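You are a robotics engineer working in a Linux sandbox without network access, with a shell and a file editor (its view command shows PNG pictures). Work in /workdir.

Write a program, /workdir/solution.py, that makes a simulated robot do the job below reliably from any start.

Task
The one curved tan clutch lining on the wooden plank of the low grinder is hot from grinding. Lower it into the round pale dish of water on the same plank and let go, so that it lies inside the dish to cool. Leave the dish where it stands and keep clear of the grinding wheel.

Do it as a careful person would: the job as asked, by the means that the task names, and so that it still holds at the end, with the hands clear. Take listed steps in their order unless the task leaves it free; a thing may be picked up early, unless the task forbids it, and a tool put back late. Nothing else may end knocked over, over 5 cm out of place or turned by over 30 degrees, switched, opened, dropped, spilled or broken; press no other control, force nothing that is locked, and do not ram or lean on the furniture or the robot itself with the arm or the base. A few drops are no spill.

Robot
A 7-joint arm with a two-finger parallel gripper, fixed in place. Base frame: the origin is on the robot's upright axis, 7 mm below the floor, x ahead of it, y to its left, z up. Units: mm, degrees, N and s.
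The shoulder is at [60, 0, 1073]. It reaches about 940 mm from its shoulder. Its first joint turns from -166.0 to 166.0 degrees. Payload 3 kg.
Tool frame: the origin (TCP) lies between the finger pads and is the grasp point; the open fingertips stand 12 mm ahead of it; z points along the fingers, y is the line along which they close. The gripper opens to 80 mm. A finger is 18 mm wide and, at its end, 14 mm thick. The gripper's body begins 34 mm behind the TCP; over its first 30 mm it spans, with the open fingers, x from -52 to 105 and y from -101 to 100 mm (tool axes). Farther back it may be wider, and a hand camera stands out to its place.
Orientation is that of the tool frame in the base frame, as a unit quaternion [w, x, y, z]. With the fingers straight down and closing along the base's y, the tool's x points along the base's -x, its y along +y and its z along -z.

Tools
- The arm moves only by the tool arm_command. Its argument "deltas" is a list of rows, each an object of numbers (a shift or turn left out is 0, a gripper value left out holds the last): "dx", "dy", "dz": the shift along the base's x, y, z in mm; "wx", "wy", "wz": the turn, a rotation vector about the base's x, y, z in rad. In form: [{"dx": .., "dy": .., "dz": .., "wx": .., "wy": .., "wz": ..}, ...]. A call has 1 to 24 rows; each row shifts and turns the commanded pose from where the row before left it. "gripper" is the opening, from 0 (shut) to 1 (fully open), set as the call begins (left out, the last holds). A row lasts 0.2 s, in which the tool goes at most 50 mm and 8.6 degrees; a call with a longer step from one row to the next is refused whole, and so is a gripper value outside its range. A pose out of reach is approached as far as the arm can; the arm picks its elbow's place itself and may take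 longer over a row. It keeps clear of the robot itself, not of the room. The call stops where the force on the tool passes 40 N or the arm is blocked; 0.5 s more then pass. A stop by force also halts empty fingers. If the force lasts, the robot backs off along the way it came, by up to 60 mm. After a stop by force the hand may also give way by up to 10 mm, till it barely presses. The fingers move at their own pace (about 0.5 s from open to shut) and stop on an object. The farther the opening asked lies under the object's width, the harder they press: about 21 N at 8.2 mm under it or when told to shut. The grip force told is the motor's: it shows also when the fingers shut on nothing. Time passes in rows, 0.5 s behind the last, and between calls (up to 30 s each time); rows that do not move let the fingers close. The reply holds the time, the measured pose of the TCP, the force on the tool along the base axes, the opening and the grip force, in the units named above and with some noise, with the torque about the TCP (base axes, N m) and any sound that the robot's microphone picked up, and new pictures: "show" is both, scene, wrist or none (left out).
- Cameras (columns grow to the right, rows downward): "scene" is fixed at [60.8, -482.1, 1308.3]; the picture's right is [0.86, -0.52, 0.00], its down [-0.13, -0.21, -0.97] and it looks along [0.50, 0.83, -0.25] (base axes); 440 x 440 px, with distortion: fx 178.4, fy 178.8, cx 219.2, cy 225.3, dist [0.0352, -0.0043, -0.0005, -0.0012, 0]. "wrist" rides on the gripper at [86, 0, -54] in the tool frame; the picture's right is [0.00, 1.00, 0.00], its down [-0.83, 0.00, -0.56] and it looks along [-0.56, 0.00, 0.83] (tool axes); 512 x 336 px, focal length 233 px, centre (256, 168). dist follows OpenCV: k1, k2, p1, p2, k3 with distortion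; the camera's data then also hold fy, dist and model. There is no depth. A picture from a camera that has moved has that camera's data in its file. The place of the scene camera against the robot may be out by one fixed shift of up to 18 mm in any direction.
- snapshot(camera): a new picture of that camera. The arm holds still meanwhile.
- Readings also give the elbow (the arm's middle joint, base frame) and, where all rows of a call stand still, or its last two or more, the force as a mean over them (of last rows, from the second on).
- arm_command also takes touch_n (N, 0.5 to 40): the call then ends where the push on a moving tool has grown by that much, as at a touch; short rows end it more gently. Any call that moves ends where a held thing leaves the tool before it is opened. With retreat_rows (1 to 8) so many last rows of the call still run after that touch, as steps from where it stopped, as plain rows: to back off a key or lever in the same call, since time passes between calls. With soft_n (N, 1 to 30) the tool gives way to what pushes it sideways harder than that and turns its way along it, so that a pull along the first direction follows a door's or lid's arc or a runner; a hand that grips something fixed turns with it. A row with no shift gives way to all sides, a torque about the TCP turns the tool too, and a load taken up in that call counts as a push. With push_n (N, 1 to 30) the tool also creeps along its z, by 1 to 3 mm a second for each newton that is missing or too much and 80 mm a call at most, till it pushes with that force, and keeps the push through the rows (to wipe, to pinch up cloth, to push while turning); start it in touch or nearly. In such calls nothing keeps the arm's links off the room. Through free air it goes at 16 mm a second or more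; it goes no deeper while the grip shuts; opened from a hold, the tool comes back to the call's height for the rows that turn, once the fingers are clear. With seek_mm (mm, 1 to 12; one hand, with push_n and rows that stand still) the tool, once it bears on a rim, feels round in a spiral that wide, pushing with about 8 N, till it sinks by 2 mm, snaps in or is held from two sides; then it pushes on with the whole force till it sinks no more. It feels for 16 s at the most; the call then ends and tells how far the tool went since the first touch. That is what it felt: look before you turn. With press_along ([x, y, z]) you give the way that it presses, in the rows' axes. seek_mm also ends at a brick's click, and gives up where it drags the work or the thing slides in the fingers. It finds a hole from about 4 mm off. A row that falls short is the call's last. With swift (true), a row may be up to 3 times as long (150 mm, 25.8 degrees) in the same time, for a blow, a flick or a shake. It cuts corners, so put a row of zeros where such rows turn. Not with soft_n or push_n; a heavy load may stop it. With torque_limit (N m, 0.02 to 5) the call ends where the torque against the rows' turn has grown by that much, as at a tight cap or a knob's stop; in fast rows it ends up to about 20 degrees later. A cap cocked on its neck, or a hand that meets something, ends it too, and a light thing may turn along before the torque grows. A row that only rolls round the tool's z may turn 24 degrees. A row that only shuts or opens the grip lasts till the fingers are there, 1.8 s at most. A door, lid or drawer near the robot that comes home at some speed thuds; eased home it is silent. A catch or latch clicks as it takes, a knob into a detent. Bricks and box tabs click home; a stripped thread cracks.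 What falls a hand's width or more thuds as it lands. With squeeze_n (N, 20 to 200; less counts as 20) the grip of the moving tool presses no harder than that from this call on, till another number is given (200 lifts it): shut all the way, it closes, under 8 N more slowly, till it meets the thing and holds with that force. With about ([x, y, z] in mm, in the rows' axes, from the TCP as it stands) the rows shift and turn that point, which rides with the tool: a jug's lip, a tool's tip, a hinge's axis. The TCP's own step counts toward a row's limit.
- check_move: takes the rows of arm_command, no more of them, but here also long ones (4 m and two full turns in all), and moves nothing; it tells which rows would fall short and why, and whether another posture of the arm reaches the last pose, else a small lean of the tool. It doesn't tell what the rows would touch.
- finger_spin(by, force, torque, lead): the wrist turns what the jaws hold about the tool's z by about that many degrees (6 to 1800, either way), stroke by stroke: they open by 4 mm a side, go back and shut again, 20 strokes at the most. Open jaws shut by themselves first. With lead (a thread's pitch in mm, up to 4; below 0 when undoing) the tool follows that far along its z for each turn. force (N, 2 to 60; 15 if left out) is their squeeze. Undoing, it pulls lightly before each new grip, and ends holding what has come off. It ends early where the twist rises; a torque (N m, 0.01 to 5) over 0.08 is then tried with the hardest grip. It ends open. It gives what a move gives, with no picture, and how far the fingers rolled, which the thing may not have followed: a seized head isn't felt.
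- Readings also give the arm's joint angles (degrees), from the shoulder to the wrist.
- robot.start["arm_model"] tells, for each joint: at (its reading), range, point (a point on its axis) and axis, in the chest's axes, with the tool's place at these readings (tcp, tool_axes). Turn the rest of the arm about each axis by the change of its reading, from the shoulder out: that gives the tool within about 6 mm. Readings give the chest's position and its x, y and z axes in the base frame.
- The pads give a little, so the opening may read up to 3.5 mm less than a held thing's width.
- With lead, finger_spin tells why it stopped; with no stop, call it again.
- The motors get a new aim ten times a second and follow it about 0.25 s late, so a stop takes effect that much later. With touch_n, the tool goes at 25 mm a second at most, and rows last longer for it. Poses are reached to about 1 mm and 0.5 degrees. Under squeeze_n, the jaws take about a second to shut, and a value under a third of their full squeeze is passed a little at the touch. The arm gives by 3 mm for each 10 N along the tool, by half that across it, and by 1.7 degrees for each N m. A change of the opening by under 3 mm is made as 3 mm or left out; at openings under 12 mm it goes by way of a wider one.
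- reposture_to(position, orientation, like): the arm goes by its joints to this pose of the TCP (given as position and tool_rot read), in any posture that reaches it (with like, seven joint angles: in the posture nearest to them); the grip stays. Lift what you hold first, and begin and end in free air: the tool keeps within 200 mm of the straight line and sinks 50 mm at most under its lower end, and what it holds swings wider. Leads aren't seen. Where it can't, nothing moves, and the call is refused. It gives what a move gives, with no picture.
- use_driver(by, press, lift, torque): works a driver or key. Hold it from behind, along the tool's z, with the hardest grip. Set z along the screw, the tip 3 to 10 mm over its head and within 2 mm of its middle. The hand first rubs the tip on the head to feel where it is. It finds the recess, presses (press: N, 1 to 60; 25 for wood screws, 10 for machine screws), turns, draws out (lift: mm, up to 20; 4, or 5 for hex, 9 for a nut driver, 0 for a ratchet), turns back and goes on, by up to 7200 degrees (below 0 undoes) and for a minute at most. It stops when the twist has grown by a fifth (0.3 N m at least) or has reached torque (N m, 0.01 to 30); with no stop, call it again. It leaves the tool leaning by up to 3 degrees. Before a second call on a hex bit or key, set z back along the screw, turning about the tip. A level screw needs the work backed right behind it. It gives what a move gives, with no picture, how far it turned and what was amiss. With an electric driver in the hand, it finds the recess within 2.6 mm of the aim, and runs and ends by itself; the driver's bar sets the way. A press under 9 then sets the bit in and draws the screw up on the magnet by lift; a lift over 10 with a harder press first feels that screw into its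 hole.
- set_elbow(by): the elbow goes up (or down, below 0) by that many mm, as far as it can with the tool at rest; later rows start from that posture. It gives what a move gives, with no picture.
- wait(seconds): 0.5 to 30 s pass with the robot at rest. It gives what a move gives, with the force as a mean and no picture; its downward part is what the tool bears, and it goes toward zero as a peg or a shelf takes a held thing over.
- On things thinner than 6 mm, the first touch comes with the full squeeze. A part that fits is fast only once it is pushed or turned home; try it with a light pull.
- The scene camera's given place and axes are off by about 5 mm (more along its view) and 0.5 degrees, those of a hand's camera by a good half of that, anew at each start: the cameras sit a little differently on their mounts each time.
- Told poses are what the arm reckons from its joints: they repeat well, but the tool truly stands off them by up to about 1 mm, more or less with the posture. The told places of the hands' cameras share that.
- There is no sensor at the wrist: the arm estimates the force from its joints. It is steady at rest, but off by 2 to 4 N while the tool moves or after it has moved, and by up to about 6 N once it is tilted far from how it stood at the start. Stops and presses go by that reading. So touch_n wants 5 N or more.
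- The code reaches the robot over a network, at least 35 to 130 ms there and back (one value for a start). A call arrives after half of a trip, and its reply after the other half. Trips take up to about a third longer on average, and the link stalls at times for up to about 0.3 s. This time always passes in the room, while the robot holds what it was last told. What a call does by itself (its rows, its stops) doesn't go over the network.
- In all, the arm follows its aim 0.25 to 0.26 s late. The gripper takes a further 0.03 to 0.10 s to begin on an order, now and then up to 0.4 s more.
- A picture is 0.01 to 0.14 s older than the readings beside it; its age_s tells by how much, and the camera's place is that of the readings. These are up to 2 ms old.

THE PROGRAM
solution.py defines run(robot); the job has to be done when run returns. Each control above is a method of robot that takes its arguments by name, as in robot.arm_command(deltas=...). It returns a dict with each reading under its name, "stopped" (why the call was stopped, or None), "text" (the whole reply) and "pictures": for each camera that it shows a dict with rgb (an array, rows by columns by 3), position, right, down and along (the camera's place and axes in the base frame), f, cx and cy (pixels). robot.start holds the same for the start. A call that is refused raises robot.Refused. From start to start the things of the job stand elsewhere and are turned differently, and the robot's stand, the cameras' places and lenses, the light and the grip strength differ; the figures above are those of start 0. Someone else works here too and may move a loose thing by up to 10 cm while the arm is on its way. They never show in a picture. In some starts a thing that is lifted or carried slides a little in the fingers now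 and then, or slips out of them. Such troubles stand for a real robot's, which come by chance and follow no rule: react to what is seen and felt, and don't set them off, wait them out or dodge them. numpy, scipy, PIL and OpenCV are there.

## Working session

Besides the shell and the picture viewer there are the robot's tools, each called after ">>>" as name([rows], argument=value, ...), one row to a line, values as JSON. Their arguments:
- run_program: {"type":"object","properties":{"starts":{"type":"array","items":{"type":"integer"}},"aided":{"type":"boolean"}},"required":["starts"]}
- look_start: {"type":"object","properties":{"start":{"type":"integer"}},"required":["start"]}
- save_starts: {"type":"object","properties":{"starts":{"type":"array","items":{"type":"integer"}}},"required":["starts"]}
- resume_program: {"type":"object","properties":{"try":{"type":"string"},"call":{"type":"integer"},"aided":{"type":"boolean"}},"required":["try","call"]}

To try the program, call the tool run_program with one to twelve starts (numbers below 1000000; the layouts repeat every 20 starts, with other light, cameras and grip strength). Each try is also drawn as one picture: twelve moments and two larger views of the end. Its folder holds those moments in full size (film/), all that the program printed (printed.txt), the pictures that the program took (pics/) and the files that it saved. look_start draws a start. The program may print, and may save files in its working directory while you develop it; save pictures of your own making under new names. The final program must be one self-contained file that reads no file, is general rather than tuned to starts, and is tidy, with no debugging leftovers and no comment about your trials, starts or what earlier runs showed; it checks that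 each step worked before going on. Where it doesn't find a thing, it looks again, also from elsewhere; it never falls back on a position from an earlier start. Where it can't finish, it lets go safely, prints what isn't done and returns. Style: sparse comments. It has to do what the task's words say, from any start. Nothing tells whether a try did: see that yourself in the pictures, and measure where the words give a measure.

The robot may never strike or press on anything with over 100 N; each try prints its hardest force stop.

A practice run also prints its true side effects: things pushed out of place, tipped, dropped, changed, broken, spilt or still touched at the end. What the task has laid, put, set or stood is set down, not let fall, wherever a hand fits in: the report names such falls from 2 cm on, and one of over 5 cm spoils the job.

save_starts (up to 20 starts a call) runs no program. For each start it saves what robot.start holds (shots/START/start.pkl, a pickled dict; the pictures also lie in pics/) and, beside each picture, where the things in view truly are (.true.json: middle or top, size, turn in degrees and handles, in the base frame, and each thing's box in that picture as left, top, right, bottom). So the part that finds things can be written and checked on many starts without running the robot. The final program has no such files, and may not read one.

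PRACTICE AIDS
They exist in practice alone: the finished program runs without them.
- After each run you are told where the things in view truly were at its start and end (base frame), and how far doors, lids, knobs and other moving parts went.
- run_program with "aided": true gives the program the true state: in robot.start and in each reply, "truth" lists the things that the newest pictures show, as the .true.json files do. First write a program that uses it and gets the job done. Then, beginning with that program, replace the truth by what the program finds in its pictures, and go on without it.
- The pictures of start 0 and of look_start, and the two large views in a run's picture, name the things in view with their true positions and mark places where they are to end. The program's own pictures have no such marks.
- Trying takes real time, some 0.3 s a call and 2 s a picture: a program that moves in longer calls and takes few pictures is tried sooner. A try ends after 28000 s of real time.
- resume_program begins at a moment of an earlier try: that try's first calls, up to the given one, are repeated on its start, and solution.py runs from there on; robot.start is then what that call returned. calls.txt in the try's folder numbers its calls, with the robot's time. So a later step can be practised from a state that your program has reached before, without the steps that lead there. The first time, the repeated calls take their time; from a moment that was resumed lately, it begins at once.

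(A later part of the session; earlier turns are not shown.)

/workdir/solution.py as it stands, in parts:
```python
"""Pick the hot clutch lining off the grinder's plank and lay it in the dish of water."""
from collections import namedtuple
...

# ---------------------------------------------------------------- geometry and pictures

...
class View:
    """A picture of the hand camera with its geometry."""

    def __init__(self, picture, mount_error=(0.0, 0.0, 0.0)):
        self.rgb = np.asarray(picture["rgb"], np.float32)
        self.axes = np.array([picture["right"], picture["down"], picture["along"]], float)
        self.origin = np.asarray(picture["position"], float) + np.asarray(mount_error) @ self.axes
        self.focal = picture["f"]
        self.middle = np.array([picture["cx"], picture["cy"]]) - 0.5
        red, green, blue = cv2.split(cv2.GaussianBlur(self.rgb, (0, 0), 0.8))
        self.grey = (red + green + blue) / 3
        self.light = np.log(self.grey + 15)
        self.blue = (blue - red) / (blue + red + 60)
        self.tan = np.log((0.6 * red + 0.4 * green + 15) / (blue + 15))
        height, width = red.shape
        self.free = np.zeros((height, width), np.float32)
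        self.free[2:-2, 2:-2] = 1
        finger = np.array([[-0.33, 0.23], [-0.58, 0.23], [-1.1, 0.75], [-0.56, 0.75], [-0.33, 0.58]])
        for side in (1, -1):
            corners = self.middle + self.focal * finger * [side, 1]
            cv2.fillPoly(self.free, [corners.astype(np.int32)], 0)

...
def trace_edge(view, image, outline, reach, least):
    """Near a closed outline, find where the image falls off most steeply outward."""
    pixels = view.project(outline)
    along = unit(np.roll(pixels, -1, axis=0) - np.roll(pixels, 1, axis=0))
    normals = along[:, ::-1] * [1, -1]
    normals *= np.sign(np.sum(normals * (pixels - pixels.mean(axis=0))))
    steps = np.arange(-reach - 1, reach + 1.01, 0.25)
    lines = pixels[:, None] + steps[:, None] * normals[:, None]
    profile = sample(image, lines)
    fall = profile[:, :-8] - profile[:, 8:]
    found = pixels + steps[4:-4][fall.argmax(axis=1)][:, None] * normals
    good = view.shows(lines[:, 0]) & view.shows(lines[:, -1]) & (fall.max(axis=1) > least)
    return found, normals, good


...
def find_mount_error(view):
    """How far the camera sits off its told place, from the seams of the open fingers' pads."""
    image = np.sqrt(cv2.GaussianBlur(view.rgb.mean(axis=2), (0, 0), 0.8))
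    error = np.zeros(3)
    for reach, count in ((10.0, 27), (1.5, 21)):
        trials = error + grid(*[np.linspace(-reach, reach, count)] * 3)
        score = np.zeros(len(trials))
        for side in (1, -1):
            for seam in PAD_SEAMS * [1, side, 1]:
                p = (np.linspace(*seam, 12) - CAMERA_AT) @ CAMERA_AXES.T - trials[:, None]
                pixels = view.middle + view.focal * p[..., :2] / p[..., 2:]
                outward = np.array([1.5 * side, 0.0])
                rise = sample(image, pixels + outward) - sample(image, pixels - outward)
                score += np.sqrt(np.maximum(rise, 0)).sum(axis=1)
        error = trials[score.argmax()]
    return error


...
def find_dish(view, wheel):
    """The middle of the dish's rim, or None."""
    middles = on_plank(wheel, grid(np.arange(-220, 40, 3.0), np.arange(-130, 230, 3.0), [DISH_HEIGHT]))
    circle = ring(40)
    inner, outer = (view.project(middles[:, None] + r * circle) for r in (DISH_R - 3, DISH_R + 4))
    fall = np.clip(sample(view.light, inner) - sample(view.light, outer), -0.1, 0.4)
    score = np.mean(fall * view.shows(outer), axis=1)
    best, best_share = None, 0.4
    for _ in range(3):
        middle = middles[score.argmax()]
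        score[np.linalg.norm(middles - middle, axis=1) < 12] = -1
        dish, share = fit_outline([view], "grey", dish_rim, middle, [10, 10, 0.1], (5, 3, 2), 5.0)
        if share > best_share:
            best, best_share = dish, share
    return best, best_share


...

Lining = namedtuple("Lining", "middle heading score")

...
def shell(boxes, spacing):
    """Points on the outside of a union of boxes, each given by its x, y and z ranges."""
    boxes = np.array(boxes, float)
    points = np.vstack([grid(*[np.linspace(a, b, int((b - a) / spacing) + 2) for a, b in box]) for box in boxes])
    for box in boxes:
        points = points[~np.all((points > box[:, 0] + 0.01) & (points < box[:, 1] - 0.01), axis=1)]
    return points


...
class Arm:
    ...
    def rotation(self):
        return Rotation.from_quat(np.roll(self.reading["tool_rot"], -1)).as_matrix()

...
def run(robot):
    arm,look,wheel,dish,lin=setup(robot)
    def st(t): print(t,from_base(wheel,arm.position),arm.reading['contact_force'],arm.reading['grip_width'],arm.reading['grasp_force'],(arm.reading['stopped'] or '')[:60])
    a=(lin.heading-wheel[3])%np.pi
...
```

View /workdir/m0.png

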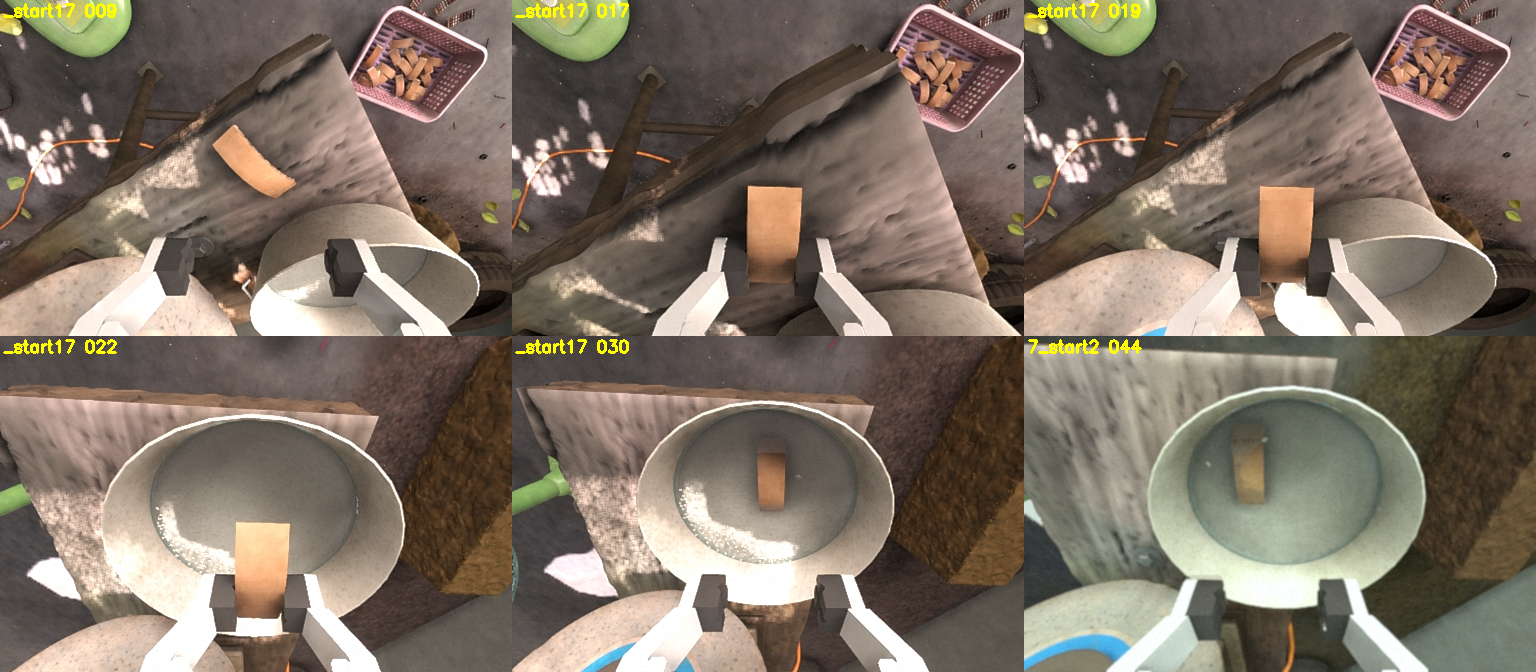

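```bash
cd /workdir; cat > main.py <<'EOF'
"""Pick the hot clutch lining off the grinder's plank and lay it in the dish of water."""
from collections import namedtuple

import cv2
import numpy as np
from scipy import ndimage
from scipy.optimize import least_squares
from scipy.spatial.transform import Rotation

UP = np.array([0.0, 0.0, 1.0])
DOWNWARD = np.diag([-1.0, 1.0, -1.0])

# Shapes in mm. Plank coordinates: along the axle from the wheel's face, to the left, up from the plank.
WHEEL_R, LABEL_R, AXLE_HEIGHT = 100.0, 50.6, 125.3
GRINDER_PARTS = ((19, -30, 0), (40, -9, 90), (WHEEL_R, 0, 24), (135, 85, 400))  # radius, from, to
PLANK_FROM, PLANK_TO = np.array([-185.0, -95.0]), np.array([70.0, 195.0])
DISH_R, DISH_FOOT_R, DISH_FLOOR_R, DISH_HEIGHT, DISH_FLOOR = 82.4, 72.0, 64.0, 50.5, 4.0
LINING_LENGTH, LINING_WIDTH, LINING_HEIGHT, LINING_BOW = 62.0, 20.0, 12.5, 10.0

# The hand, in the tool frame.
FULL_OPENING, FINGERTIP = 80.0, 12.0
CAMERA_AT = np.array([84.8, 0.4, -54.2])
CAMERA_AXES = np.array([[0.0, 1.0, 0.0], [-0.8268, 0.0, -0.5625], [-0.5625, 0.0, 0.8268]])
PAD_SEAMS = np.array([[[10.3, 47.5, 5.7], [10.3, 47.5, -5.8]], [[8.6, 46.5, -7.3], [-5.4, 46.5, -7.3]]])
SHOULDER = np.array([60.0, 0.0, 1073.0])
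WRIST_BEHIND, WRIST_ASIDE, WRIST_REACH = 207.0, 88.0, 712.0

WHEEL_MARGIN, DISH_MARGIN, LIFT = 14.0, 3.5, 70.0

Pose = namedtuple("Pose", "position rotation")
Lining = namedtuple("Lining", "middle heading score")
Plan = namedtuple("Plan", "pose hover opening pull")


class Setback(Exception):
    """A step did not work."""


# ---------------------------------------------------------------- geometry

def turn(axis, angle):
    return Rotation.from_euler(axis, angle).as_matrix()


def tool_rotations(yaw, roll, pitch):
    return Rotation.from_euler("ZXY", np.stack([yaw, roll, pitch], axis=-1)).as_matrix() @ DOWNWARD


def wrap(angle, period=2 * np.pi):
    return (angle + period / 2) % period - period / 2


def length(v):
    return np.linalg.norm(v, axis=-1)


def ring(count):
    a = np.linspace(0, 2 * np.pi, count, endpoint=False)
    return np.stack([np.cos(a), np.sin(a), np.zeros(count)], axis=-1)


def grid(*axes):
    return np.stack(np.meshgrid(*axes, indexing="ij"), axis=-1).reshape(-1, len(axes)).astype(float)


def from_plank(wheel, points):
    """Plank coordinates to the base frame; wheel is the middle of its face and the axle's heading."""
    return wheel[:3] - AXLE_HEIGHT * UP + np.asarray(points, float) @ turn("z", wheel[3]).T


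def to_plank(wheel, points):
    return (points - wheel[:3] + AXLE_HEIGHT * UP) @ turn("z", wheel[3])


def difference(start, end):
    return end.position - start.position, Rotation.from_matrix(end.rotation @ start.rotation.T).as_rotvec()


def viewpoint(eye, target):
    """The tool's pose that puts the hand camera at eye, looking at target."""
    sight = target - eye
    pitch = np.arctan2(length(sight[:2]), -sight[2]) - np.arccos(CAMERA_AXES[2, 2])
    rotation = tool_rotations(np.arctan2(sight[1], sight[0]), 0.0, -pitch)
    return Pose(eye - rotation @ CAMERA_AT, rotation)


def shell(boxes, spacing):
    """Points on the outside of a union of boxes, each given by its x, y and z ranges."""
    boxes = np.array(boxes, float)
    points = np.vstack([grid(*[np.linspace(a, b, int((b - a) / spacing) + 2) for a, b in box]) for box in boxes])
    for box in boxes:
        points = points[~np.all((points > box[:, 0] + 0.01) & (points < box[:, 1] - 0.01), axis=1)]
    return points


FINGER = shell([[(-9, 9), (0, 14), (-8, FINGERTIP)], [(-11, 11), (4, 27), (-34, -16)]], 6.0)
HAND = np.vstack([
    shell([[(-21, 21), (-102, 102), (-60, -34)], [(-52, -21), (-20, 20), (-90, -44)],
           [(71, 113), (-17, 17), (-86, -45)]], 6.0),
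    shell([[(-22, 22), (-104, 104), (-160, -60)], [(-28, 28), (-65, 65), (-160, -60)],
           [(28, 75), (-6, 6), (-105, -68)]], 11.0),
    *[46 * ring(28) + z * UP for z in range(-110, -271, -16)]])


def fingers(opening):
    one = FINGER + np.asarray(opening)[..., None, None] * [0.0, 0.5, 0.0]
    return np.concatenate([one, one * [1, -1, 1]], axis=-2)


# ---------------------------------------------------------------- pictures

class View:
    """A picture of the hand camera with its geometry."""

    def __init__(self, picture, mount_error, opening):
        self.axes = np.array([picture["right"], picture["down"], picture["along"]], float)
        self.origin = np.asarray(picture["position"], float) + mount_error @ self.axes
        self.focal = picture["f"]
        self.middle = np.array([picture["cx"], picture["cy"]]) - 0.5
        red, green, blue = cv2.split(cv2.GaussianBlur(np.asarray(picture["rgb"], np.float32), (0, 0), 0.8))
        self.grey = (red + green + blue) / 3
        self.light = np.log(self.grey + 15)
        self.blue = (blue - red) / (blue + red + 60)
        self.tan = np.log((0.6 * red + 0.4 * green + 15) / (blue + 15))
        self.free = np.zeros_like(self.grey)
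        self.free[2:-2, 2:-2] = 1
        for finger in np.split(fingers(opening), 2):
            blank(self.free, self.project_hand(finger, mount_error))

    def pixels(self, p):
        return self.middle + self.focal * p[..., :2] / np.maximum(p[..., 2:], 5.0)

    def project(self, points):
        return self.pixels((points - self.origin) @ self.axes.T)

    def project_hand(self, points, mount_error):
        return self.pixels((points - CAMERA_AT) @ CAMERA_AXES.T - mount_error)

    def rays(self, pixels):
        return (pixels - self.middle) / self.focal @ self.axes[:2] + self.axes[2]

    def on_plane(self, pixels, point, normal):
        rays = self.rays(pixels)
        return self.origin + rays * ((point - self.origin) @ normal / (rays @ normal))[..., None]

    def shows(self, pixels):
        return sample(self.free, pixels) > 0.99


def sample(image, pixels):
    return ndimage.map_coordinates(image, [pixels[..., 1], pixels[..., 0]], order=1, mode="nearest")


def blank(mask, pixels):
    cv2.fillConvexPoly(mask, cv2.convexHull(pixels.round().astype(np.int32)), 0)


def find_mount_error(picture):
    """How far the camera sits off its told place, from the seams of the open fingers' pads."""
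    error = np.zeros(3)
    view = View(picture, error, FULL_OPENING)
    image = np.sqrt(view.grey)
    for reach, count in ((12.0, 33), (1.5, 21)):
        trials = error + grid(*[np.linspace(-reach, reach, count)] * 3)
        score = np.zeros(len(trials))
        for side in (1, -1):
            outward = np.array([1.5 * side, 0.0])
            for seam in PAD_SEAMS * [1, side, 1]:
                pixels = view.project_hand(np.linspace(*seam, 12), trials[:, None])
                rise = sample(image, pixels + outward) - sample(image, pixels - outward)
                score += np.sqrt(np.maximum(rise, 0)).sum(axis=1)
        error = trials[score.argmax()]
    return error


def trace_edge(view, image, outline, reach, least):
    """Near a closed outline, find where the image falls off most steeply outward."""
    pixels = view.project(outline)
    along = np.roll(pixels, -1, axis=0) - np.roll(pixels, 1, axis=0)
    normals = along[:, ::-1] * [1, -1] / (length(along)[:, None] + 1e-9)
    normals *= np.sign(np.sum(normals * (pixels - pixels.mean(axis=0))))
    steps = np.arange(-reach - 1, reach + 1.01, 0.25)
    lines = pixels[:, None] + steps[:, None] * normals[:, None]
    profile = sample(image, lines)
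    fall = profile[:, :-8] - profile[:, 8:]
    found = pixels + steps[4:-4][fall.argmax(axis=1)][:, None] * normals
    good = view.shows(lines[:, 0]) & view.shows(lines[:, -1]) & (fall.max(axis=1) > least)
    return found, normals, good


def fit_outline(views, channel, outline, guess, spread, reaches, least):
    """Fit outline(params) to edges; gives the params and the share of the outline that lies on one."""
    guess = params = np.array(guess, float)
    for reach in reaches:
        traces = [trace_edge(v, getattr(v, channel), outline(params), reach, least) for v in views]

        def misses(p):
            return np.concatenate([np.sum((v.project(outline(p)) - found) * normals, axis=1)[good]
                                   for v, (found, normals, good) in zip(views, traces)])

        params = least_squares(lambda p: np.r_[misses(p), (p - guess) / spread], params,
                               loss="cauchy", f_scale=max(0.6, reach / 5), x_scale=spread).x
    return params, np.sum(np.abs(misses(params)) < reach / 2) / (len(views) * len(outline(params)))


# ---------------------------------------------------------------- finding the wheel

def wheel_circle(wheel, radius=LABEL_R):
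    return wheel[:3] + radius * ring(72)[:, [2, 0, 1]] @ turn("z", wheel[3]).T


def fit_wheel(views, wheel, reaches):
    return fit_outline(views, "blue", wheel_circle, wheel, [50, 50, 50, 0.5], reaches, 0.05)


def wheel_likeness(view, wheel):
    def on_face(image, radius):
        return sample(image, view.project(wheel_circle(wheel, radius)))

    label = on_face(view.blue, 0.9 * LABEL_R)
    beside = np.maximum(on_face(view.blue, 0.55 * LABEL_R), on_face(view.blue, 1.25 * LABEL_R))
    even = np.abs(on_face(view.light, 0.65 * WHEEL_R) - on_face(view.light, 0.85 * WHEEL_R)) < 0.25
    pale = on_face(view.light, 0.7 * WHEEL_R) > on_face(view.light, 0.9 * LABEL_R) - 0.1
    return np.mean((label - beside > 0.1) & even & pale)


def blue_rings(view):
    """The hulls of the hollow blue patches in a picture."""
    for level in (0.12, 0.2, 0.28):
        mask = (view.blue - np.median(view.blue) > level).astype(np.uint8)
        count, labels = cv2.connectedComponents(cv2.dilate(mask, np.ones((7, 7), np.uint8)))
        for index in range(1, count):
            pixels = np.argwhere((labels == index) & (mask > 0))[:, ::-1]
            if len(pixels) >= 40:
                hull = cv2.convexHull(pixels.astype(np.float32))[:, 0]
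                if len(pixels) < 0.7 * cv2.contourArea(hull):
                    yield hull


def find_wheel(view):
    """Find the wheel by the blue ring on its face, or give None."""
    def off_ring(wheel, hull):
        return length(view.on_plane(hull, wheel[:3], turn("z", wheel[3])[:, 0]) - wheel[:3]) - LABEL_R

    best, best_likeness = None, 0.45
    for hull in blue_rings(view):
        centre, radius = cv2.minEnclosingCircle(hull)
        if not 10 < radius < 80:
            continue
        ray = view.rays(np.array(centre))
        middle = view.origin + ray * view.focal * LABEL_R / radius
        for heading in np.arctan2(ray[1], ray[0]) + np.array([-0.6, 0.0, 0.6]):
            wheel = least_squares(off_ring, np.r_[middle, heading], args=(hull,), loss="soft_l1",
                                  x_scale=[20, 20, 20, 0.2], max_nfev=30).x
            wheel, share = fit_wheel([view], wheel, (4, 3))
            likeness = wheel_likeness(view, wheel) * min(1.0, share + 0.2)
            if likeness > best_likeness:
                best, best_likeness = wheel, likeness
    return best


# ---------------------------------------------------------------- finding the dish

def dish_rim(dish):
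    return dish + DISH_R * ring(90)


def rim_in_view(view, dish):
    return view.shows(view.project(dish_rim(dish))).mean()


def fit_dish(view, dish):
    reach = max(3.0, 2.0 * view.focal / length(dish - view.origin))
    return fit_outline([view], "grey", dish_rim, dish, [10, 10, 0.1], (2 * reach, reach, reach), 4.0)


def find_dish(view, wheel):
    """The middle of the dish's rim, or None."""
    middles = from_plank(wheel, grid(*map(np.arange, PLANK_FROM - 30, PLANK_TO + 30, (3, 3)), [DISH_HEIGHT]))
    inner, outer = (view.project(middles[:, None] + r * ring(40)) for r in (DISH_R - 4, DISH_R + 3))
    fall = np.clip(sample(view.light, inner) - sample(view.light, outer), -0.1, 0.4)
    score = np.mean(fall * view.shows(outer), axis=1)
    best, best_share = None, 0.6
    for _ in range(3):
        middle = middles[score.argmax()]
        if score.max() < 0.12:
            break
        score[length(middles - middle) < 12] = -1
        dish, share = fit_dish(view, middle)
        if share > best_share:
            best, best_share = dish, share
    return best


def dish_has_left(view, dish):
    seen = rim_in_view(view, dish)
    if seen < 0.3:
        return False
    fitted, share = fit_dish(view, dish)
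    return share < 0.55 * seen or length(fitted - dish) > 5


# ---------------------------------------------------------------- finding the lining

def lining_top(along):
    return LINING_HEIGHT - LINING_BOW * (2 * along / LINING_LENGTH) ** 2


def lining_points(places, along, across):
    """Points of the lining's top for each place (x, y, height of its feet, heading)."""
    places = places[..., None, :]
    cos, sin = np.cos(places[..., 3]), np.sin(places[..., 3])
    parts = np.broadcast_arrays(along * cos - across * sin, along * sin + across * cos, lining_top(along))
    return places[..., :3] + np.stack(parts, axis=-1)


def lining_border(margin):
    end, side = LINING_LENGTH / 2, LINING_WIDTH / 2
    return np.vstack([grid(np.linspace(4 - end, end - 4, 12), [-side - margin, side + margin]),
                      grid([-end - margin, end + margin], np.linspace(3 - side, side - 3, 6))]).T


def strip_responses(image, headings, spacing):
    """How well a strip of the lining's size stands out at each heading and point of a plan view."""
    span = np.arange(-40, 41, spacing)
    offsets = grid(span, span).reshape(len(span), len(span), 2)
    responses = []
    for heading in headings:
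        beyond = np.max(np.abs(offsets @ turn("z", heading)[:2, :2]) - [LINING_LENGTH / 2, LINING_WIDTH / 2], axis=-1)
        core, band = beyond < 0, (beyond > 1) & (beyond < 8)
        responses.append(cv2.filter2D(image, -1, core / core.sum() - band / band.sum()))
    return np.array(responses)


def find_lining(view, wheel, dish, least_score=0.5):
    """The tan arch on the plank, or None."""
    clear = view.free.copy()
    blank(clear, view.project(np.vstack([dish_rim(dish), dish - DISH_HEIGHT * UP + DISH_FOOT_R * ring(40)])))
    blank(clear, view.project(wheel_circle(wheel, WHEEL_R)))

    us, vs = map(np.arange, PLANK_FROM - 36, PLANK_TO + 36, (2, 2))
    spots = grid(us, vs, [0.0]).reshape(len(us), len(vs), 3)
    pixels = view.project(from_plank(wheel, spots + 0.7 * LINING_HEIGHT * UP))
    seen = sample(clear, pixels) > 0.99
    inside = np.all((spots[..., :2] > PLANK_FROM) & (spots[..., :2] < PLANK_TO), axis=-1)
    if np.sum(seen & inside) < 100:
        return None
    tan, light = (image - np.percentile(sample(image, pixels)[seen & inside], 30) for image in (view.tan, view.light))
    tanned = np.clip((tan - 0.08) / 0.2, 0, 1) * np.clip((light + 0.2) / 0.4, 0, 1)

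    def likeness(places, margin):
        inner, outer = (view.project(lining_points(places, *lining_border(m))) for m in (-margin, margin))
        step = sample(tan, inner) - sample(tan, outer) + 0.5 * np.maximum(sample(light, inner) - sample(light, outer), 0)
        value = sample(tanned, inner) * np.tanh(step / 0.35)
        return np.where(sample(clear, inner) * sample(clear, outer) > 0.99, value, 0.15).mean(axis=-1)

    headings = np.arange(18) * np.pi / 18
    plan_view = sample(tanned * np.clip(light + 0.3, 0, 1), pixels) * seen
    responses = strip_responses(plan_view.astype(np.float32), headings, 2) * inside
    found = []
    for _ in range(4):
        k, i, j = np.unravel_index(responses.argmax(), responses.shape)
        responses[:, length(spots - spots[i, j]) < 16] = -1
        place = np.r_[from_plank(wheel, spots[i, j]), wheel[3] + headings[k]]
        for reach, margin in ((9.0, 4.0), (3.0, 2.5), (1.2, 1.5)):
            span = np.linspace(-reach, reach, 7)
            trials = place + grid(span, span, [0.0], span / 30)
            place = trials[likeness(trials, margin).argmax()]
        found.append(Lining(place[:3], place[3], float(likeness(place, 3.0))))
    best = max(found, key=lambda lining: lining.score)
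    return best if best.score >= least_score else None


def tan_area_in_dish(view, dish):
    """The size in square mm of the largest tan patch in the water."""
    span = np.arange(-DISH_FLOOR_R, DISH_FLOOR_R + 1)
    spots = grid(span, span, [DISH_FLOOR + LINING_HEIGHT - DISH_HEIGHT]).reshape(len(span), len(span), 3)
    sight = view.origin - dish - spots
    at_rim = spots - sight * spots[..., 2:] / sight[..., 2:]
    pixels = view.project(dish + spots)
    seen = (length(spots[..., :2]) < DISH_FLOOR_R) & (length(at_rim) < DISH_R - 5) & view.shows(pixels)
    seen &= sample(view.grey, pixels) < 235
    if seen.sum() < 2000:
        return 0
    warm = -sample(view.blue, pixels)
    labels, count = ndimage.label(ndimage.binary_opening(seen & (warm > np.median(warm[seen]) + 0.06), iterations=2))
    return int(np.bincount(labels.ravel())[1:].max()) if count else 0


def lining_in_dish(view, dish):
    return 0.15 < tan_area_in_dish(view, dish) / (LINING_LENGTH * LINING_WIDTH) < 1.8


# ---------------------------------------------------------------- planning

def cylinder_gap(radial, axial, radius, low, high):
    side, end = radial - radius, np.maximum(low - axial, axial - high)
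    return np.where((side > 0) & (end > 0), np.sqrt(side ** 2 + end ** 2), np.maximum(side, end)).min(axis=-1)


def gaps(points, wheel, dish):
    """The least distances of sets of points to the grinder and to the dish."""
    u, v, h = np.moveaxis(to_plank(wheel, points), -1, 0)
    radial = np.sqrt(v ** 2 + (h - AXLE_HEIGHT) ** 2)
    to_grinder = np.min([cylinder_gap(radial, u, *part) for part in GRINDER_PARTS], axis=0)
    x, y, z = np.moveaxis(points - dish, -1, 0)
    radius = DISH_R + np.clip(z / DISH_HEIGHT, -1, 0) * (DISH_R - DISH_FOOT_R)
    return to_grinder, cylinder_gap(np.sqrt(x ** 2 + y ** 2), z, radius, -np.inf, 0)


def hand_points(positions, rotations, openings, held=None):
    parts = [HAND, fingers(openings)] + ([] if held is None else [held])
    return np.concatenate([part @ np.swapaxes(rotations, 1, 2) for part in parts], axis=1) + positions[:, None]


def posture_cost(positions, rotations):
    """Grows as the arm nears full stretch; infinite out of reach or past the last joint's range."""
    axis = rotations[:, :, 2]
    back = SHOULDER - positions + WRIST_BEHIND * axis
    axial = np.sum(back * axis, axis=1)
    stretch = np.hypot(axial, length(back - axial[:, None] * axis) - WRIST_ASIDE)
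    swing = wrap(np.arctan2(-rotations[:, 0, 1], rotations[:, 1, 1]) - np.arctan2(-back[:, 1], -back[:, 0]))
    possible = (stretch < WRIST_REACH) & (swing > np.radians(-105)) & (swing < np.radians(130))
    return np.where(possible, (np.maximum(stretch - WRIST_REACH + 14, 0) / 9) ** 2, np.inf)


def cheapest(costs, positions, rotations, openings, sweeps, wheel, dish, dish_room):
    """The index of the best pose whose sweeps keep clear, or None; dish_room is the gap wished for."""
    best, best_cost = None, np.inf
    order = np.argsort(costs)
    for first in range(0, len(order), 32):
        batch = order[first:first + 32]
        if costs[batch[0]] >= best_cost:
            break
        points = hand_points(positions[batch], rotations[batch], openings[batch])
        keep = to_plank(wheel, points[:, :len(HAND)])[..., 2].min(axis=1) > 10
        total = costs[batch]
        for sweep in sweeps:
            batch, points, total = batch[keep], points[keep], total[keep]
            to_grinder, to_dish = gaps(points + sweep[batch, None], wheel, dish)
            crowding = np.where(to_grinder < WHEEL_MARGIN, np.inf, (np.maximum(30 - to_grinder, 0) / 9) ** 2)
            if dish_room:
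                crowding += np.where(to_dish < DISH_MARGIN, np.inf, 10 * np.maximum(1 - to_dish / dish_room, 0) ** 2)
            total = np.maximum(total, costs[batch] + crowding)
            keep = total < best_cost
        if keep.any():
            best, best_cost = batch[total.argmin()], total.min()
    return best


def plan_grasp(lining, wheel, dish):
    """A pinch across the lining; jaws set askew turn it straight as they shut."""
    flip, skew, pitch, roll, along, tip = grid(
        [0, np.pi], np.radians(np.arange(-45, 46, 7.5)), np.radians(np.arange(-35, 36, 7)),
        np.radians(np.arange(-9, 10, 3)), [-8, 0, 8], [1.5, 3.5]).T
    yaw = lining.heading + flip + skew
    rotations = tool_rotations(yaw, roll, pitch)
    axis, slope = rotations[:, :, 2], np.abs(rotations[:, 2, :])
    skew = np.abs(skew)
    span = (LINING_WIDTH + 18 * np.sin(skew)) / np.cos(skew)
    openings = span + 14
    tip_height = tip + 9 * slope[:, 0] + (openings / 2 + 14) * slope[:, 1]
    grip_height = LINING_HEIGHT - 3
    positions = lining.middle + along[:, None] * turn("z", lining.heading)[:, 0] + grip_height * UP
    positions += axis * ((grip_height - tip_height) / slope[:, 2] - FINGERTIP)[:, None]
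    bite = lining_top(np.abs(along) + LINING_LENGTH / 2 * np.sin(skew)) - tip_height - span / 2 * slope[:, 1]

    costs = 3.5 * skew + 3 * np.abs(pitch) + 6 * np.abs(roll) + np.abs(along) / 8 + 0.5 * np.abs(wrap(yaw - wheel[3]))
    costs += np.where(bite < 5, np.inf, (np.maximum(10 - bite, 0) / 3) ** 2) + posture_cost(positions, rotations)
    lifts = -axis * LIFT / slope[:, 2:]
    best = cheapest(costs, positions, rotations, openings, [0 * lifts, lifts / 2, lifts], wheel, dish, 7.5)
    if best is None:
        return None
    pose = Pose(positions[best], rotations[best])
    return Plan(pose, Pose(pose.position + lifts[best], pose.rotation), openings[best], None)


def roomiest_spot(lining, wheel, dish):
    """A spot well on the plank, away from wheel and dish, that the lining can slide straight to."""
    spots = grid(*map(np.arange, PLANK_FROM + 48, PLANK_TO - 48, (3, 3)), [0.0])
    start, bowl = to_plank(wheel, lining.middle), to_plank(wheel, dish) * [1, 1, 0]
    passing = length(np.linspace(start, spots, 12) - bowl).min(axis=0)
    room = np.minimum(-spots[:, 0], 1.5 * (length(spots - bowl) - 50)) - 0.15 * length(spots - start)
    room[(passing < min(length(start - bowl) - 6, 105)) | (length(spots - start) < 20)] = -np.inf
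    return from_plank(wheel, spots[room.argmax()]) if np.isfinite(room.max()) else None


def plan_slide(lining, wheel, dish):
    """Shut fingertips on the lining's back, to draw it out to where the hand fits round it."""
    spot = roomiest_spot(lining, wheel, dish)
    if spot is None:
        return None
    yaw, pitch, roll = np.radians(grid(np.arange(-120, 121, 10), np.arange(-55, 56, 10), np.arange(-40, 41, 10))).T
    rotations = tool_rotations(wheel[3] + yaw, roll, pitch)
    lowest = -np.tanh(20 * rotations[:, 2, :]) * [9, 13, FINGERTIP]
    positions = lining.middle + LINING_HEIGHT * UP - np.einsum("nij,nj->ni", rotations, lowest)
    costs = 0.5 * np.abs(yaw) + 2 * np.abs(pitch) + 3 * np.abs(roll) + posture_cost(positions, rotations)
    lifts = rotations[:, :, 2] * (LIFT - LINING_HEIGHT) / rotations[:, 2:, 2]
    pulls = np.broadcast_to(spot - lining.middle, lifts.shape)
    sweeps = [0 * pulls, pulls / 3, 2 * pulls / 3, pulls, lifts / 2, lifts, pulls + lifts / 2]
    best = cheapest(costs, positions, rotations, 0 * costs, sweeps, wheel, dish, 18.0)
    if best is None:
        return None
    pose = Pose(positions[best], rotations[best])
    return Plan(pose, Pose(pose.position + lifts[best], pose.rotation), 0.0, pulls[best])


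def plan_release(held, hold, wheel, dish):
    """The held lining as deep in the dish as the hand's body, which is wider than the rim, allows."""
    offsets = np.arange(-28, 29, 7)
    yaw, pitch, x, y = grid(np.radians(np.arange(-90, 91, 15)), np.radians(np.arange(-30, 31, 5)), offsets, offsets).T
    rotations = tool_rotations(wheel[3] + yaw, 0 * yaw, pitch)
    load = held @ np.swapaxes(rotations, 1, 2)
    positions = np.stack([x, y, 0 * x], axis=-1) - load.mean(axis=1) * [1, 1, 0]
    outmost = length((load + positions[:, None])[..., :2]).max(axis=1)
    fits = outmost < DISH_FLOOR_R - 3
    rotations, load, positions, outmost = rotations[fits], load[fits], positions[fits], outmost[fits]

    underside = HAND[HAND[:, 2] > -46] @ np.swapaxes(rotations, 1, 2) + positions[:, None]
    over_rim = np.abs(length(underside[..., :2]) - DISH_R) < 12
    on_rim = DISH_MARGIN - np.where(over_rim, underside[..., 2], np.inf).min(axis=1)
    on_floor = DISH_FLOOR - DISH_HEIGHT - load[..., 2].min(axis=1)
    positions[:, 2] = np.maximum(on_rim, on_floor)
    above_floor = positions[:, 2] + load[..., 2].mean(axis=1) + DISH_HEIGHT - DISH_FLOOR
    positions += dish

    swing = Rotation.from_matrix(rotations @ hold.rotation.T).magnitude()
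    costs = above_floor / 3 + ((outmost - LINING_LENGTH / 2) / 18) ** 2 + 0.3 * swing + posture_cost(positions, rotations)
    opening = LINING_WIDTH + 14
    lifts = np.broadcast_to(LIFT * UP, positions.shape)
    best = cheapest(costs, positions, rotations, np.full(len(costs), opening), [0 * lifts, lifts / 2, lifts], wheel, dish, None)
    if best is None:
        return None
    pose = Pose(positions[best], rotations[best])
    return Plan(pose, Pose(pose.position + (LIFT - DISH_FLOOR) * UP, pose.rotation), opening, None)


def plan_route(start, goal, opening, held, wheel, dish):
    """Poses that lead to the goal, by way of a step back from the wheel where that is needed."""
    def least_gaps(poses):
        positions, rotations = [], []
        for a, b in zip(poses, poses[1:]):
            shift, spin = difference(a, b)
            parts = np.linspace(0, 1, int(max(length(shift) / 12, length(spin) / 0.1)) + 2)[:, None]
            positions.append(a.position + parts * shift)
            rotations.append(Rotation.from_rotvec(parts * spin).as_matrix() @ a.rotation)
        points = hand_points(np.vstack(positions), np.vstack(rotations), opening, held)
        return np.min(gaps(points, wheel, dish), axis=1)

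    wanted = np.min([[22.0, 12.0], least_gaps([start, start]), least_gaps([goal, goal])], axis=0) - 2
    facing = turn("z", wheel[3])
    routes = []
    for back, rise in ((0, 0), (15, 0), (15, 20), (35, 0), (35, 25), (60, 25), (100, 50), (150, 100)):
        aside = facing @ [-back, 0, rise]
        first, last = Pose(start.position + aside, start.rotation), Pose(goal.position + aside, goal.rotation)
        route = [first, last, goal] if back else [goal]
        if length(difference(start, goal)[1]) > np.radians(115):
            route.insert(len(route) // 2, Pose((first.position + last.position) / 2, facing @ DOWNWARD))
        lack = np.max(wanted - least_gaps([start] + route))
        if lack <= 0:
            return route
        routes.append((lack, route))
    return min(routes, key=lambda entry: entry[0])[1]


# ---------------------------------------------------------------- the arm

class Arm:
    def __init__(self, robot):
        self.robot = robot
        self.reading = robot.start
        if self.opening < FULL_OPENING - 1:
            self.grip(FULL_OPENING)
        self.mount_error = find_mount_error(self.picture())

    @property
    def pose(self):
        rotation = Rotation.from_quat(np.roll(self.reading["tool_rot"], -1)).as_matrix()
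        return Pose(np.array(self.reading["position"], float), rotation)

    @property
    def opening(self):
        return self.reading["grip_width"]

    @property
    def holding(self):
        return self.opening > 1.5 and self.reading["grasp_force"] > 5

    def rows(self, poses, step):
        rows = []
        for start, end in zip([self.pose, *poses], poses):
            shift, spin = difference(start, end)
            count = int(max(length(shift) / step, length(spin) / 0.14)) + 1
            rows += [dict(zip(("dx", "dy", "dz", "wx", "wy", "wz"), (np.r_[shift, spin] / count).tolist()))] * count
        return rows

    def move(self, *poses, step=40.0, **options):
        """Go through the poses; True if nothing stopped the arm."""
        rows = self.rows(poses, step)
        for first in range(0, len(rows), 24):
            self.reading = self.robot.arm_command(deltas=rows[first:first + 24], **options)
            if self.reading["stopped"]:
                return False
        return True

    def shift(self, by, **options):
        return self.move(Pose(self.pose.position + by, self.pose.rotation), **options)

    def miss(self, pose):
        return length(self.pose.position - pose.position)

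    def feel_toward(self, pose):
        """Go to a pose, slowly over the last stretch, and stop at a touch."""
        way = pose.position - self.pose.position
        near = Pose(pose.position - way * min(1.0, 8 / length(way)), pose.rotation)
        return self.move(near, step=5.0, touch_n=7) and self.move(pose, step=1.0, touch_n=5)

    def grip(self, opening):
        self.reading = self.robot.arm_command(deltas=[{}, {}], gripper=float(opening / FULL_OPENING))

    def picture(self):
        return self.robot.snapshot(camera="wrist")["pictures"]["wrist"]

    def look(self):
        return View(self.picture(), self.mount_error, self.opening)


# ---------------------------------------------------------------- the job

class Job:
    # Places of the camera and of what it looks at, in plank coordinates.
    LOOKOUTS = (((-220, -120, 290), (-60, 10, 50)), ((-190, -90, 190), (-90, -10, 15)),
                ((-250, 100, 300), (-60, 40, 50)), ((-120, -190, 220), (-50, 0, 10)),
                ((-230, 10, 210), (-100, 30, 15)), ((-170, 210, 280), (-60, 90, 10)))

    def __init__(self, robot):
        self.arm = Arm(robot)
        self.wheel = self.dish = self.grasp = self.held = self.way_out = None

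    def lookout(self, index):
        return viewpoint(*from_plank(self.wheel, self.LOOKOUTS[index]))

    def find_grinder(self):
        """Sweep the reach of the arm from above, then fix the wheel from two more sides."""
        position, rotation = self.arm.pose
        route = [Pose(np.r_[position[:2], max(position[2], 880.0)], rotation)]
        for distance, heading in ((380, 0), (380, 30), (380, -30), (380, -60), (380, -90),
                                  (480, -45), (480, -15), (480, 15), (480, 45), (380, 60), (380, 90)):
            facing = turn("z", np.radians(heading))
            if not self.arm.move(*route, viewpoint(facing @ [distance, 0, 930], facing @ [distance + 380, 0, 650])):
                raise Setback("the arm was stopped while looking for the grinder")
            route = []
            views = [self.arm.look()]
            self.wheel = find_wheel(views[0])
            if self.wheel is None or length(self.wheel[:3] - SHOULDER) > 1050:
                continue
            for index in (2, 0):
                self.arm.move(self.lookout(index))
                views.append(self.arm.look())
                self.wheel, share = fit_wheel(views, self.wheel, (12, 6, 3))
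                if share < 0.6:
                    break
            else:
                return
        self.wheel = None
        raise Setback("the grinder was not found")

    def travel(self, goal):
        if self.dish is None:
            route = [goal]
        else:
            route = plan_route(self.arm.pose, goal, self.arm.opening, self.held, self.wheel, self.dish)
        arrived = self.arm.move(*route, step=35.0 if self.held is None else 20.0)
        self.check_hold()
        if not arrived or self.arm.miss(goal) > 8:
            raise Setback("the arm did not get to where it was sent")

    def check_hold(self):
        if self.held is not None and not self.arm.holding:
            self.held = None
            raise Setback("the lining slipped out of the fingers")

    def back_out(self):
        if self.way_out is not None:
            for _ in range(2):
                if self.arm.move(self.way_out, step=15.0):
                    break
            self.way_out = None

    def views_of_dish(self):
        """Views from one lookout after the other, each with the dish found anew."""
        for index in range(len(self.LOOKOUTS)):
            if self.arm.miss(self.lookout(index)) > 25:
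                self.travel(self.lookout(index))
            view = self.arm.look()
            dish = find_dish(view, self.wheel)
            if dish is not None:
                self.dish = dish
            elif self.dish is None or dish_has_left(view, self.dish):
                continue
            yield view

    def locate_lining(self):
        """The lining on the plank, or None if it lies in the dish."""
        for view in self.views_of_dish():
            lining = find_lining(view, self.wheel, self.dish)
            if lining is not None or lining_in_dish(view, self.dish):
                return lining
        raise Setback("the dish was not found" if self.dish is None else "the lining was not found")

    def approach(self, lining):
        """Hover over the lining and check that it and the dish are still there; gives the plan."""
        for _ in range(4):
            plan = plan_grasp(lining, self.wheel, self.dish) or plan_slide(lining, self.wheel, self.dish)
            if plan is None:
                raise Setback("there is no room for the hand at the lining")
            self.travel(plan.hover)
            self.arm.grip(plan.opening)
            view = self.arm.look()
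            if dish_has_left(view, self.dish):
                raise Setback("the dish is no longer where it was seen")
            seen = find_lining(view, self.wheel, self.dish)
            if seen is None:
                raise Setback("the lining is no longer where it was seen")
            shift = seen.middle - lining.middle
            if length(shift) < 4 and abs(wrap(seen.heading - lining.heading, np.pi)) < 0.09:
                return plan._replace(pose=Pose(plan.pose.position + shift, plan.pose.rotation))
            lining = seen
        raise Setback("the lining did not keep its place")

    def slide(self, plan):
        self.way_out = plan.hover
        missed = self.arm.feel_toward(Pose(plan.pose.position - 5 * UP, plan.pose.rotation))
        if missed or self.arm.miss(plan.pose) > 9:
            raise Setback("the fingertips did not land on the lining")
        self.arm.shift(plan.pull, step=4.0, push_n=6, press_along=[0, 0, -1])
        self.way_out = Pose(self.arm.pose.position + plan.hover.position - plan.pose.position, plan.pose.rotation)
        self.arm.shift(6 * UP)
        self.back_out()

    def pick(self, plan):
        self.way_out = plan.hover
        self.arm.feel_toward(plan.pose)
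        if self.arm.miss(plan.pose) > 3:
            raise Setback("the hand met something on its way down to the lining")
        self.arm.grip(0.0)
        if not self.arm.holding or self.arm.opening > LINING_WIDTH + 5:
            self.arm.grip(plan.opening)
            raise Setback("the fingers did not shut on the lining's sides")
        position, rotation = self.arm.pose
        place = np.r_[position[:2], self.dish[2] - DISH_HEIGHT, np.arctan2(rotation[0, 1], -rotation[1, 1])]
        seen = find_lining(self.arm.look(), self.wheel, self.dish, 0.4)
        if seen is not None and length(seen.middle - place[:3]) < LINING_LENGTH / 2:
            place[:3] = seen.middle
        top = lining_points(place, *lining_border(0.0))
        self.grasp, self.held = plan, (np.vstack([top, top - 2.5 * UP]) - position) @ rotation
        self.back_out()
        self.check_hold()

    def lay_in_dish(self):
        plan = plan_release(self.held, self.arm.pose, self.wheel, self.dish)
        if plan is None:
            raise Setback("the hand cannot get into the dish")
        self.travel(plan.hover)
        if dish_has_left(self.arm.look(), self.dish):
            raise Setback("the dish is no longer where it was seen")
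        self.way_out = plan.hover
        self.arm.feel_toward(plan.pose)
        self.check_hold()
        if self.arm.miss(plan.pose) > 12:
            raise Setback("the hand met something on its way down into the dish")
        self.arm.grip(plan.opening)
        self.held = None
        self.back_out()

    def attempt(self):
        """Take the job on from where it stands; True once the lining is seen in the dish."""
        if self.held is None:
            lining = self.locate_lining()
            if lining is None:
                return True
            plan = self.approach(lining)
            if plan.pull is not None:
                self.slide(plan)
                return False
            self.pick(plan)
        elif next(self.views_of_dish(), None) is None:
            raise Setback("the dish was not found")
        self.lay_in_dish()
        return lining_in_dish(self.arm.look(), self.dish)

    def work(self):
        self.find_grinder()
        reason = "the lining was not seen in the dish"
        for _ in range(10):
            try:
                if self.attempt():
                    return
            except Setback as setback:
                reason = str(setback)
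                print(f"Setback: {reason}.")
                self.back_out()
        raise Setback(reason)

    def withdraw(self):
        """Put back on the plank whatever is still held, and take the hand clear."""
        self.back_out()
        if self.held is not None and self.arm.holding:
            self.travel(self.grasp.hover)
            self.way_out = self.grasp.hover
            self.arm.feel_toward(self.grasp.pose)
            self.arm.grip(self.grasp.opening)
        self.held = None
        self.back_out()
        if self.wheel is not None:
            self.travel(self.lookout(2))
        self.arm.grip(FULL_OPENING)


def run(robot):
    job = Job(robot)
    try:
        job.work()
        print("Done: the lining lies in the dish.")
    except (Setback, robot.Refused) as reason:
        print(f"Not done: the lining is not known to be in the dish ({reason}).")
    try:
        job.withdraw()
    except (Setback, robot.Refused) as reason:
        print(f"Not done: the hand is not withdrawn ({reason}).")
EOF
cat > dbg.py <<'EOF'


# ---- development shim
import pickle, time
_run = run
def _wrap(name):
    f = globals()[name]
    def g(*a, **k):
        t = time.process_time(); r = f(*a, **k)
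        _LOG.append((name, [x for x in a if not isinstance(x, View)], r, time.process_time() - t)); return r
    globals()[name] = g
_LOG = []
for _n in ('find_wheel','find_dish','dish_has_left','find_lining','tan_area_in_dish','plan_grasp','plan_slide','plan_release','plan_route'): _wrap(_n)
class _R:
    def __init__(s, r): s.r = r; s.start = r.start; s.Refused = r.Refused; s.last = r.start
    def snapshot(s, **k):
        o = s.r.snapshot(**k); _LOG.append(('pic', o['pictures']['wrist'], o.get('truth'), s.last['grip_width'])); return o
    def arm_command(s, **k):
        o = s.last = s.r.arm_command(**k)
        _LOG.append(('cmd', {a: (b if a != 'deltas' else len(b)) for a, b in k.items()}, {a: b for a, b in o.items() if a != 'pictures'}, 0)); return o
    def __getattr__(s, n): return getattr(s.r, n)
def _plain(x):
    if isinstance(x, (tuple, list)): return [_plain(y) for y in x]
    return x
def run(robot):
    try: _run(_R(robot))
    finally: pickle.dump(_plain(_LOG), open('log.pkl', 'wb'))
EOF
cat > show.py <<'EOF'
import sys,pickle,glob
from main import *
np.set_printoptions(precision=1,suppress=True,linewidth=200)
def ang(w,R): return Rotation.from_matrix(turn('z',-w[3])@np.array(R)@DOWNWARD).as_euler('ZXY',degrees=True).round()
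verb=len(sys.argv)>2
for f in sorted(glob.glob(sys.argv[1]+'/log.pkl')):
    log=pickle.load(open(f,'rb'));o=[]
    w=([e[1][0] for e in log if e[0]=='find_dish']+[np.zeros(4)])[0]
    for n,a,r,t in log:
        if n=='cmd':
            if verb: o.append(f"\n  t{r['time']} {a} {to_plank(w,np.array(r['position']))} F{r['contact_force']} g{r['grip_width']} {(r['stopped'] or '')[:90]}")
            elif r['stopped']: o.append(f"STOP@{to_plank(w,np.array(r['position']))[2]:.1f}")
            elif a.get('gripper')==0: o.append(f"g{r['grip_width']}")
        elif n=='find_lining': o.append('L-' if r is None else f"L({to_plank(w,r[0])[0]:.0f},{to_plank(w,r[0])[1]:.0f},{np.degrees(wrap(r[1]-w[3],np.pi)):.0f}|{r[2]:.2f}{'' if len(r)<4 else ' '+str(r[3])})")
        elif n=='find_dish': o.append('D-' if r is None else f"D({to_plank(w,r)[0]:.0f},{to_plank(w,r)[1]:.0f})")
        elif n=='dish_has_left' and r: o.append('LEFT')
        elif n=='tan_area_in_dish': o.append(f'A{r}')
        elif n=='find_wheel' and r is None: o.append('W-')
        elif n=='plan_route' and len(r)>1: o.append(f'via{length(r[0][0]-a[0][0]):.0f}')
        elif n in('plan_grasp','plan_slide','plan_release'):
            if r is None: o.append(f'{n[5:]}-None {t:.0f}s');continue
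            g=gaps(hand_points(r[0][0][None],r[0][1][None],r[2]),w,a[-1])
            o.append(f"{n[5:8]}{tuple(int(x) for x in ang(w,r[0][1]))} z{to_plank(w,r[0][0])[2]:.1f} w{g[0][0]:.0f}"+(f" d{g[1][0]:.0f}" if n!='plan_release' else '')+(f' {t:.0f}s' if t>1.5 else ''))
    print(f.split('/')[1][4:],' '.join(o))
EOF
cat > t10.py <<'EOF'
from main import *
import time
np.set_printoptions(precision=1,suppress=True,linewidth=200)
LAY={0:(-48,-38,-28,-90,84),2:(-97,-28,80,-71,144),3:(-74,-59,-4,-107,63),5:(-142,-9,-63,-114,109),7:(-128,4,-17,-99,116),8:(-84,-41,77,-92,100),9:(-101,-32,-73,-89,108),10:(-47,-64,-20,-90,86),14:(-30,10,58,-121,69),15:(-61,-56,-2,-92,75),17:(-99,-36,-84,-95,92),19:(-92,-35,-42,-85,95)}
W={2:(764,274,674,-.19),7:(808,181,669,-.25),8:(798,221,669,-.22)}
def ang(w,R): return Rotation.from_matrix(turn('z',-w[3])@np.array(R)@DOWNWARD).as_euler('ZXY',degrees=True).round()
for k,(u,v,a,du,dv) in LAY.items():
    w=np.array(W.get(k,(730,200,675,-.2)));d=from_plank(w,[du,dv,50.5]);l=Lining(from_plank(w,[u,v,0]),w[3]+np.radians(a),1)
    t=time.time();p=plan_grasp(l,w,d) or plan_slide(l,w,d);t=time.time()-t
    if p is None: print(k,None);continue
    print(k,ang(w,p.pose.rotation),np.ravel(gaps(hand_points(p.pose[0][None],p.pose[1][None],p.opening),w,d)),round(t,1),end=' ')
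    if p.pull is not None:
        l=l._replace(middle=l.middle+p.pull);p=plan_grasp(l,w,d);print('slide to',to_plank(w,l.middle),p and ang(w,p.pose.rotation),end=' ')
    if p:
        P,R=p.pose;top=lining_points(np.r_[l.middle,np.arctan2(R[0,1],-R[1,1])],*lining_border(0.));held=(np.vstack([top,top-2.5*UP])-P)@R
        t=time.time();r=plan_release(held,p.hover,w,d);t=time.time()-t
        if r: X=held@r.pose[1].T+r.pose[0];print('rel',ang(w,r.pose[1]),to_plank(w,X.mean(0))-[du,dv,4+top[:,2].mean()-1.25-l.middle[2]],round(t,1),len(plan_route(p.hover,r.hover,20,held,w,d)),end='')
    print()
EOF
python3 t10.py; cat main.py dbg.py > solution.py
```

```text
0 None
2 [ 42.   0. -14.] [25.4 42.6] 0.2 rel [ 30.   0. -20.] [-13.7  -2.6  10.1] 0.7 3
3 [ 50.   0. -25.] [20.5  7.6] 0.6 slide to [-92. -47.   0.] None 
5 [-63.   6.   0.] [18.4  4.5] 0.3 rel [-60.   0.   0.] [-0.   0.   0.7] 0.5 1
7 [ 60.   0. -15.] [25.8 18.3] 0.4 slide to [-137.  -20.    0.] [-17.   6.   0.] rel [-30.   0.   0.] [-15.2 -25.5   0.7] 0.5 1
8 [ 47.   0. -21.] [24.5 11.3] 0.2 rel [ 15.   0. -10.] [-6.8 -1.5  5.8] 0.5 1
9 [ 10.  10. -15.] [34.5 17.4] 0.4 slide to [-137.  -32.    0.] [77.  0. -7.] rel [-0.  0. -5.] [0.  0.  3.4] 0.8 3
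10 None
14 None
15 [ -0.  20. -25.] [26.9 17.6] 0.4 slide to [-137.  -47.    0.] [-2.  6.  0.] rel [-0.  0.  0.] [0.  0.  0.7] 0.8 1
17 [-10.  20.   5.] [33.9 17.2] 0.4 slide to [-137.  -44.    0.] [81.  0. -7.] rel [-0.  0. -5.] [-0.   0.   3.4] 0.5 1
19 [-10.  20.   5.] [26.9 19.5] 0.5 slide to [-137.  -38.    0.] [-42.   6.   0.] rel [-45.   0.   0.] [-0.   0.   0.7] 0.5 1/workdir/main.py:501: RuntimeWarning: invalid value encountered in multiply
  best = cheapest(costs, positions, rotations, 0 * costs, sweeps, wheel, dish, 18.0)
```

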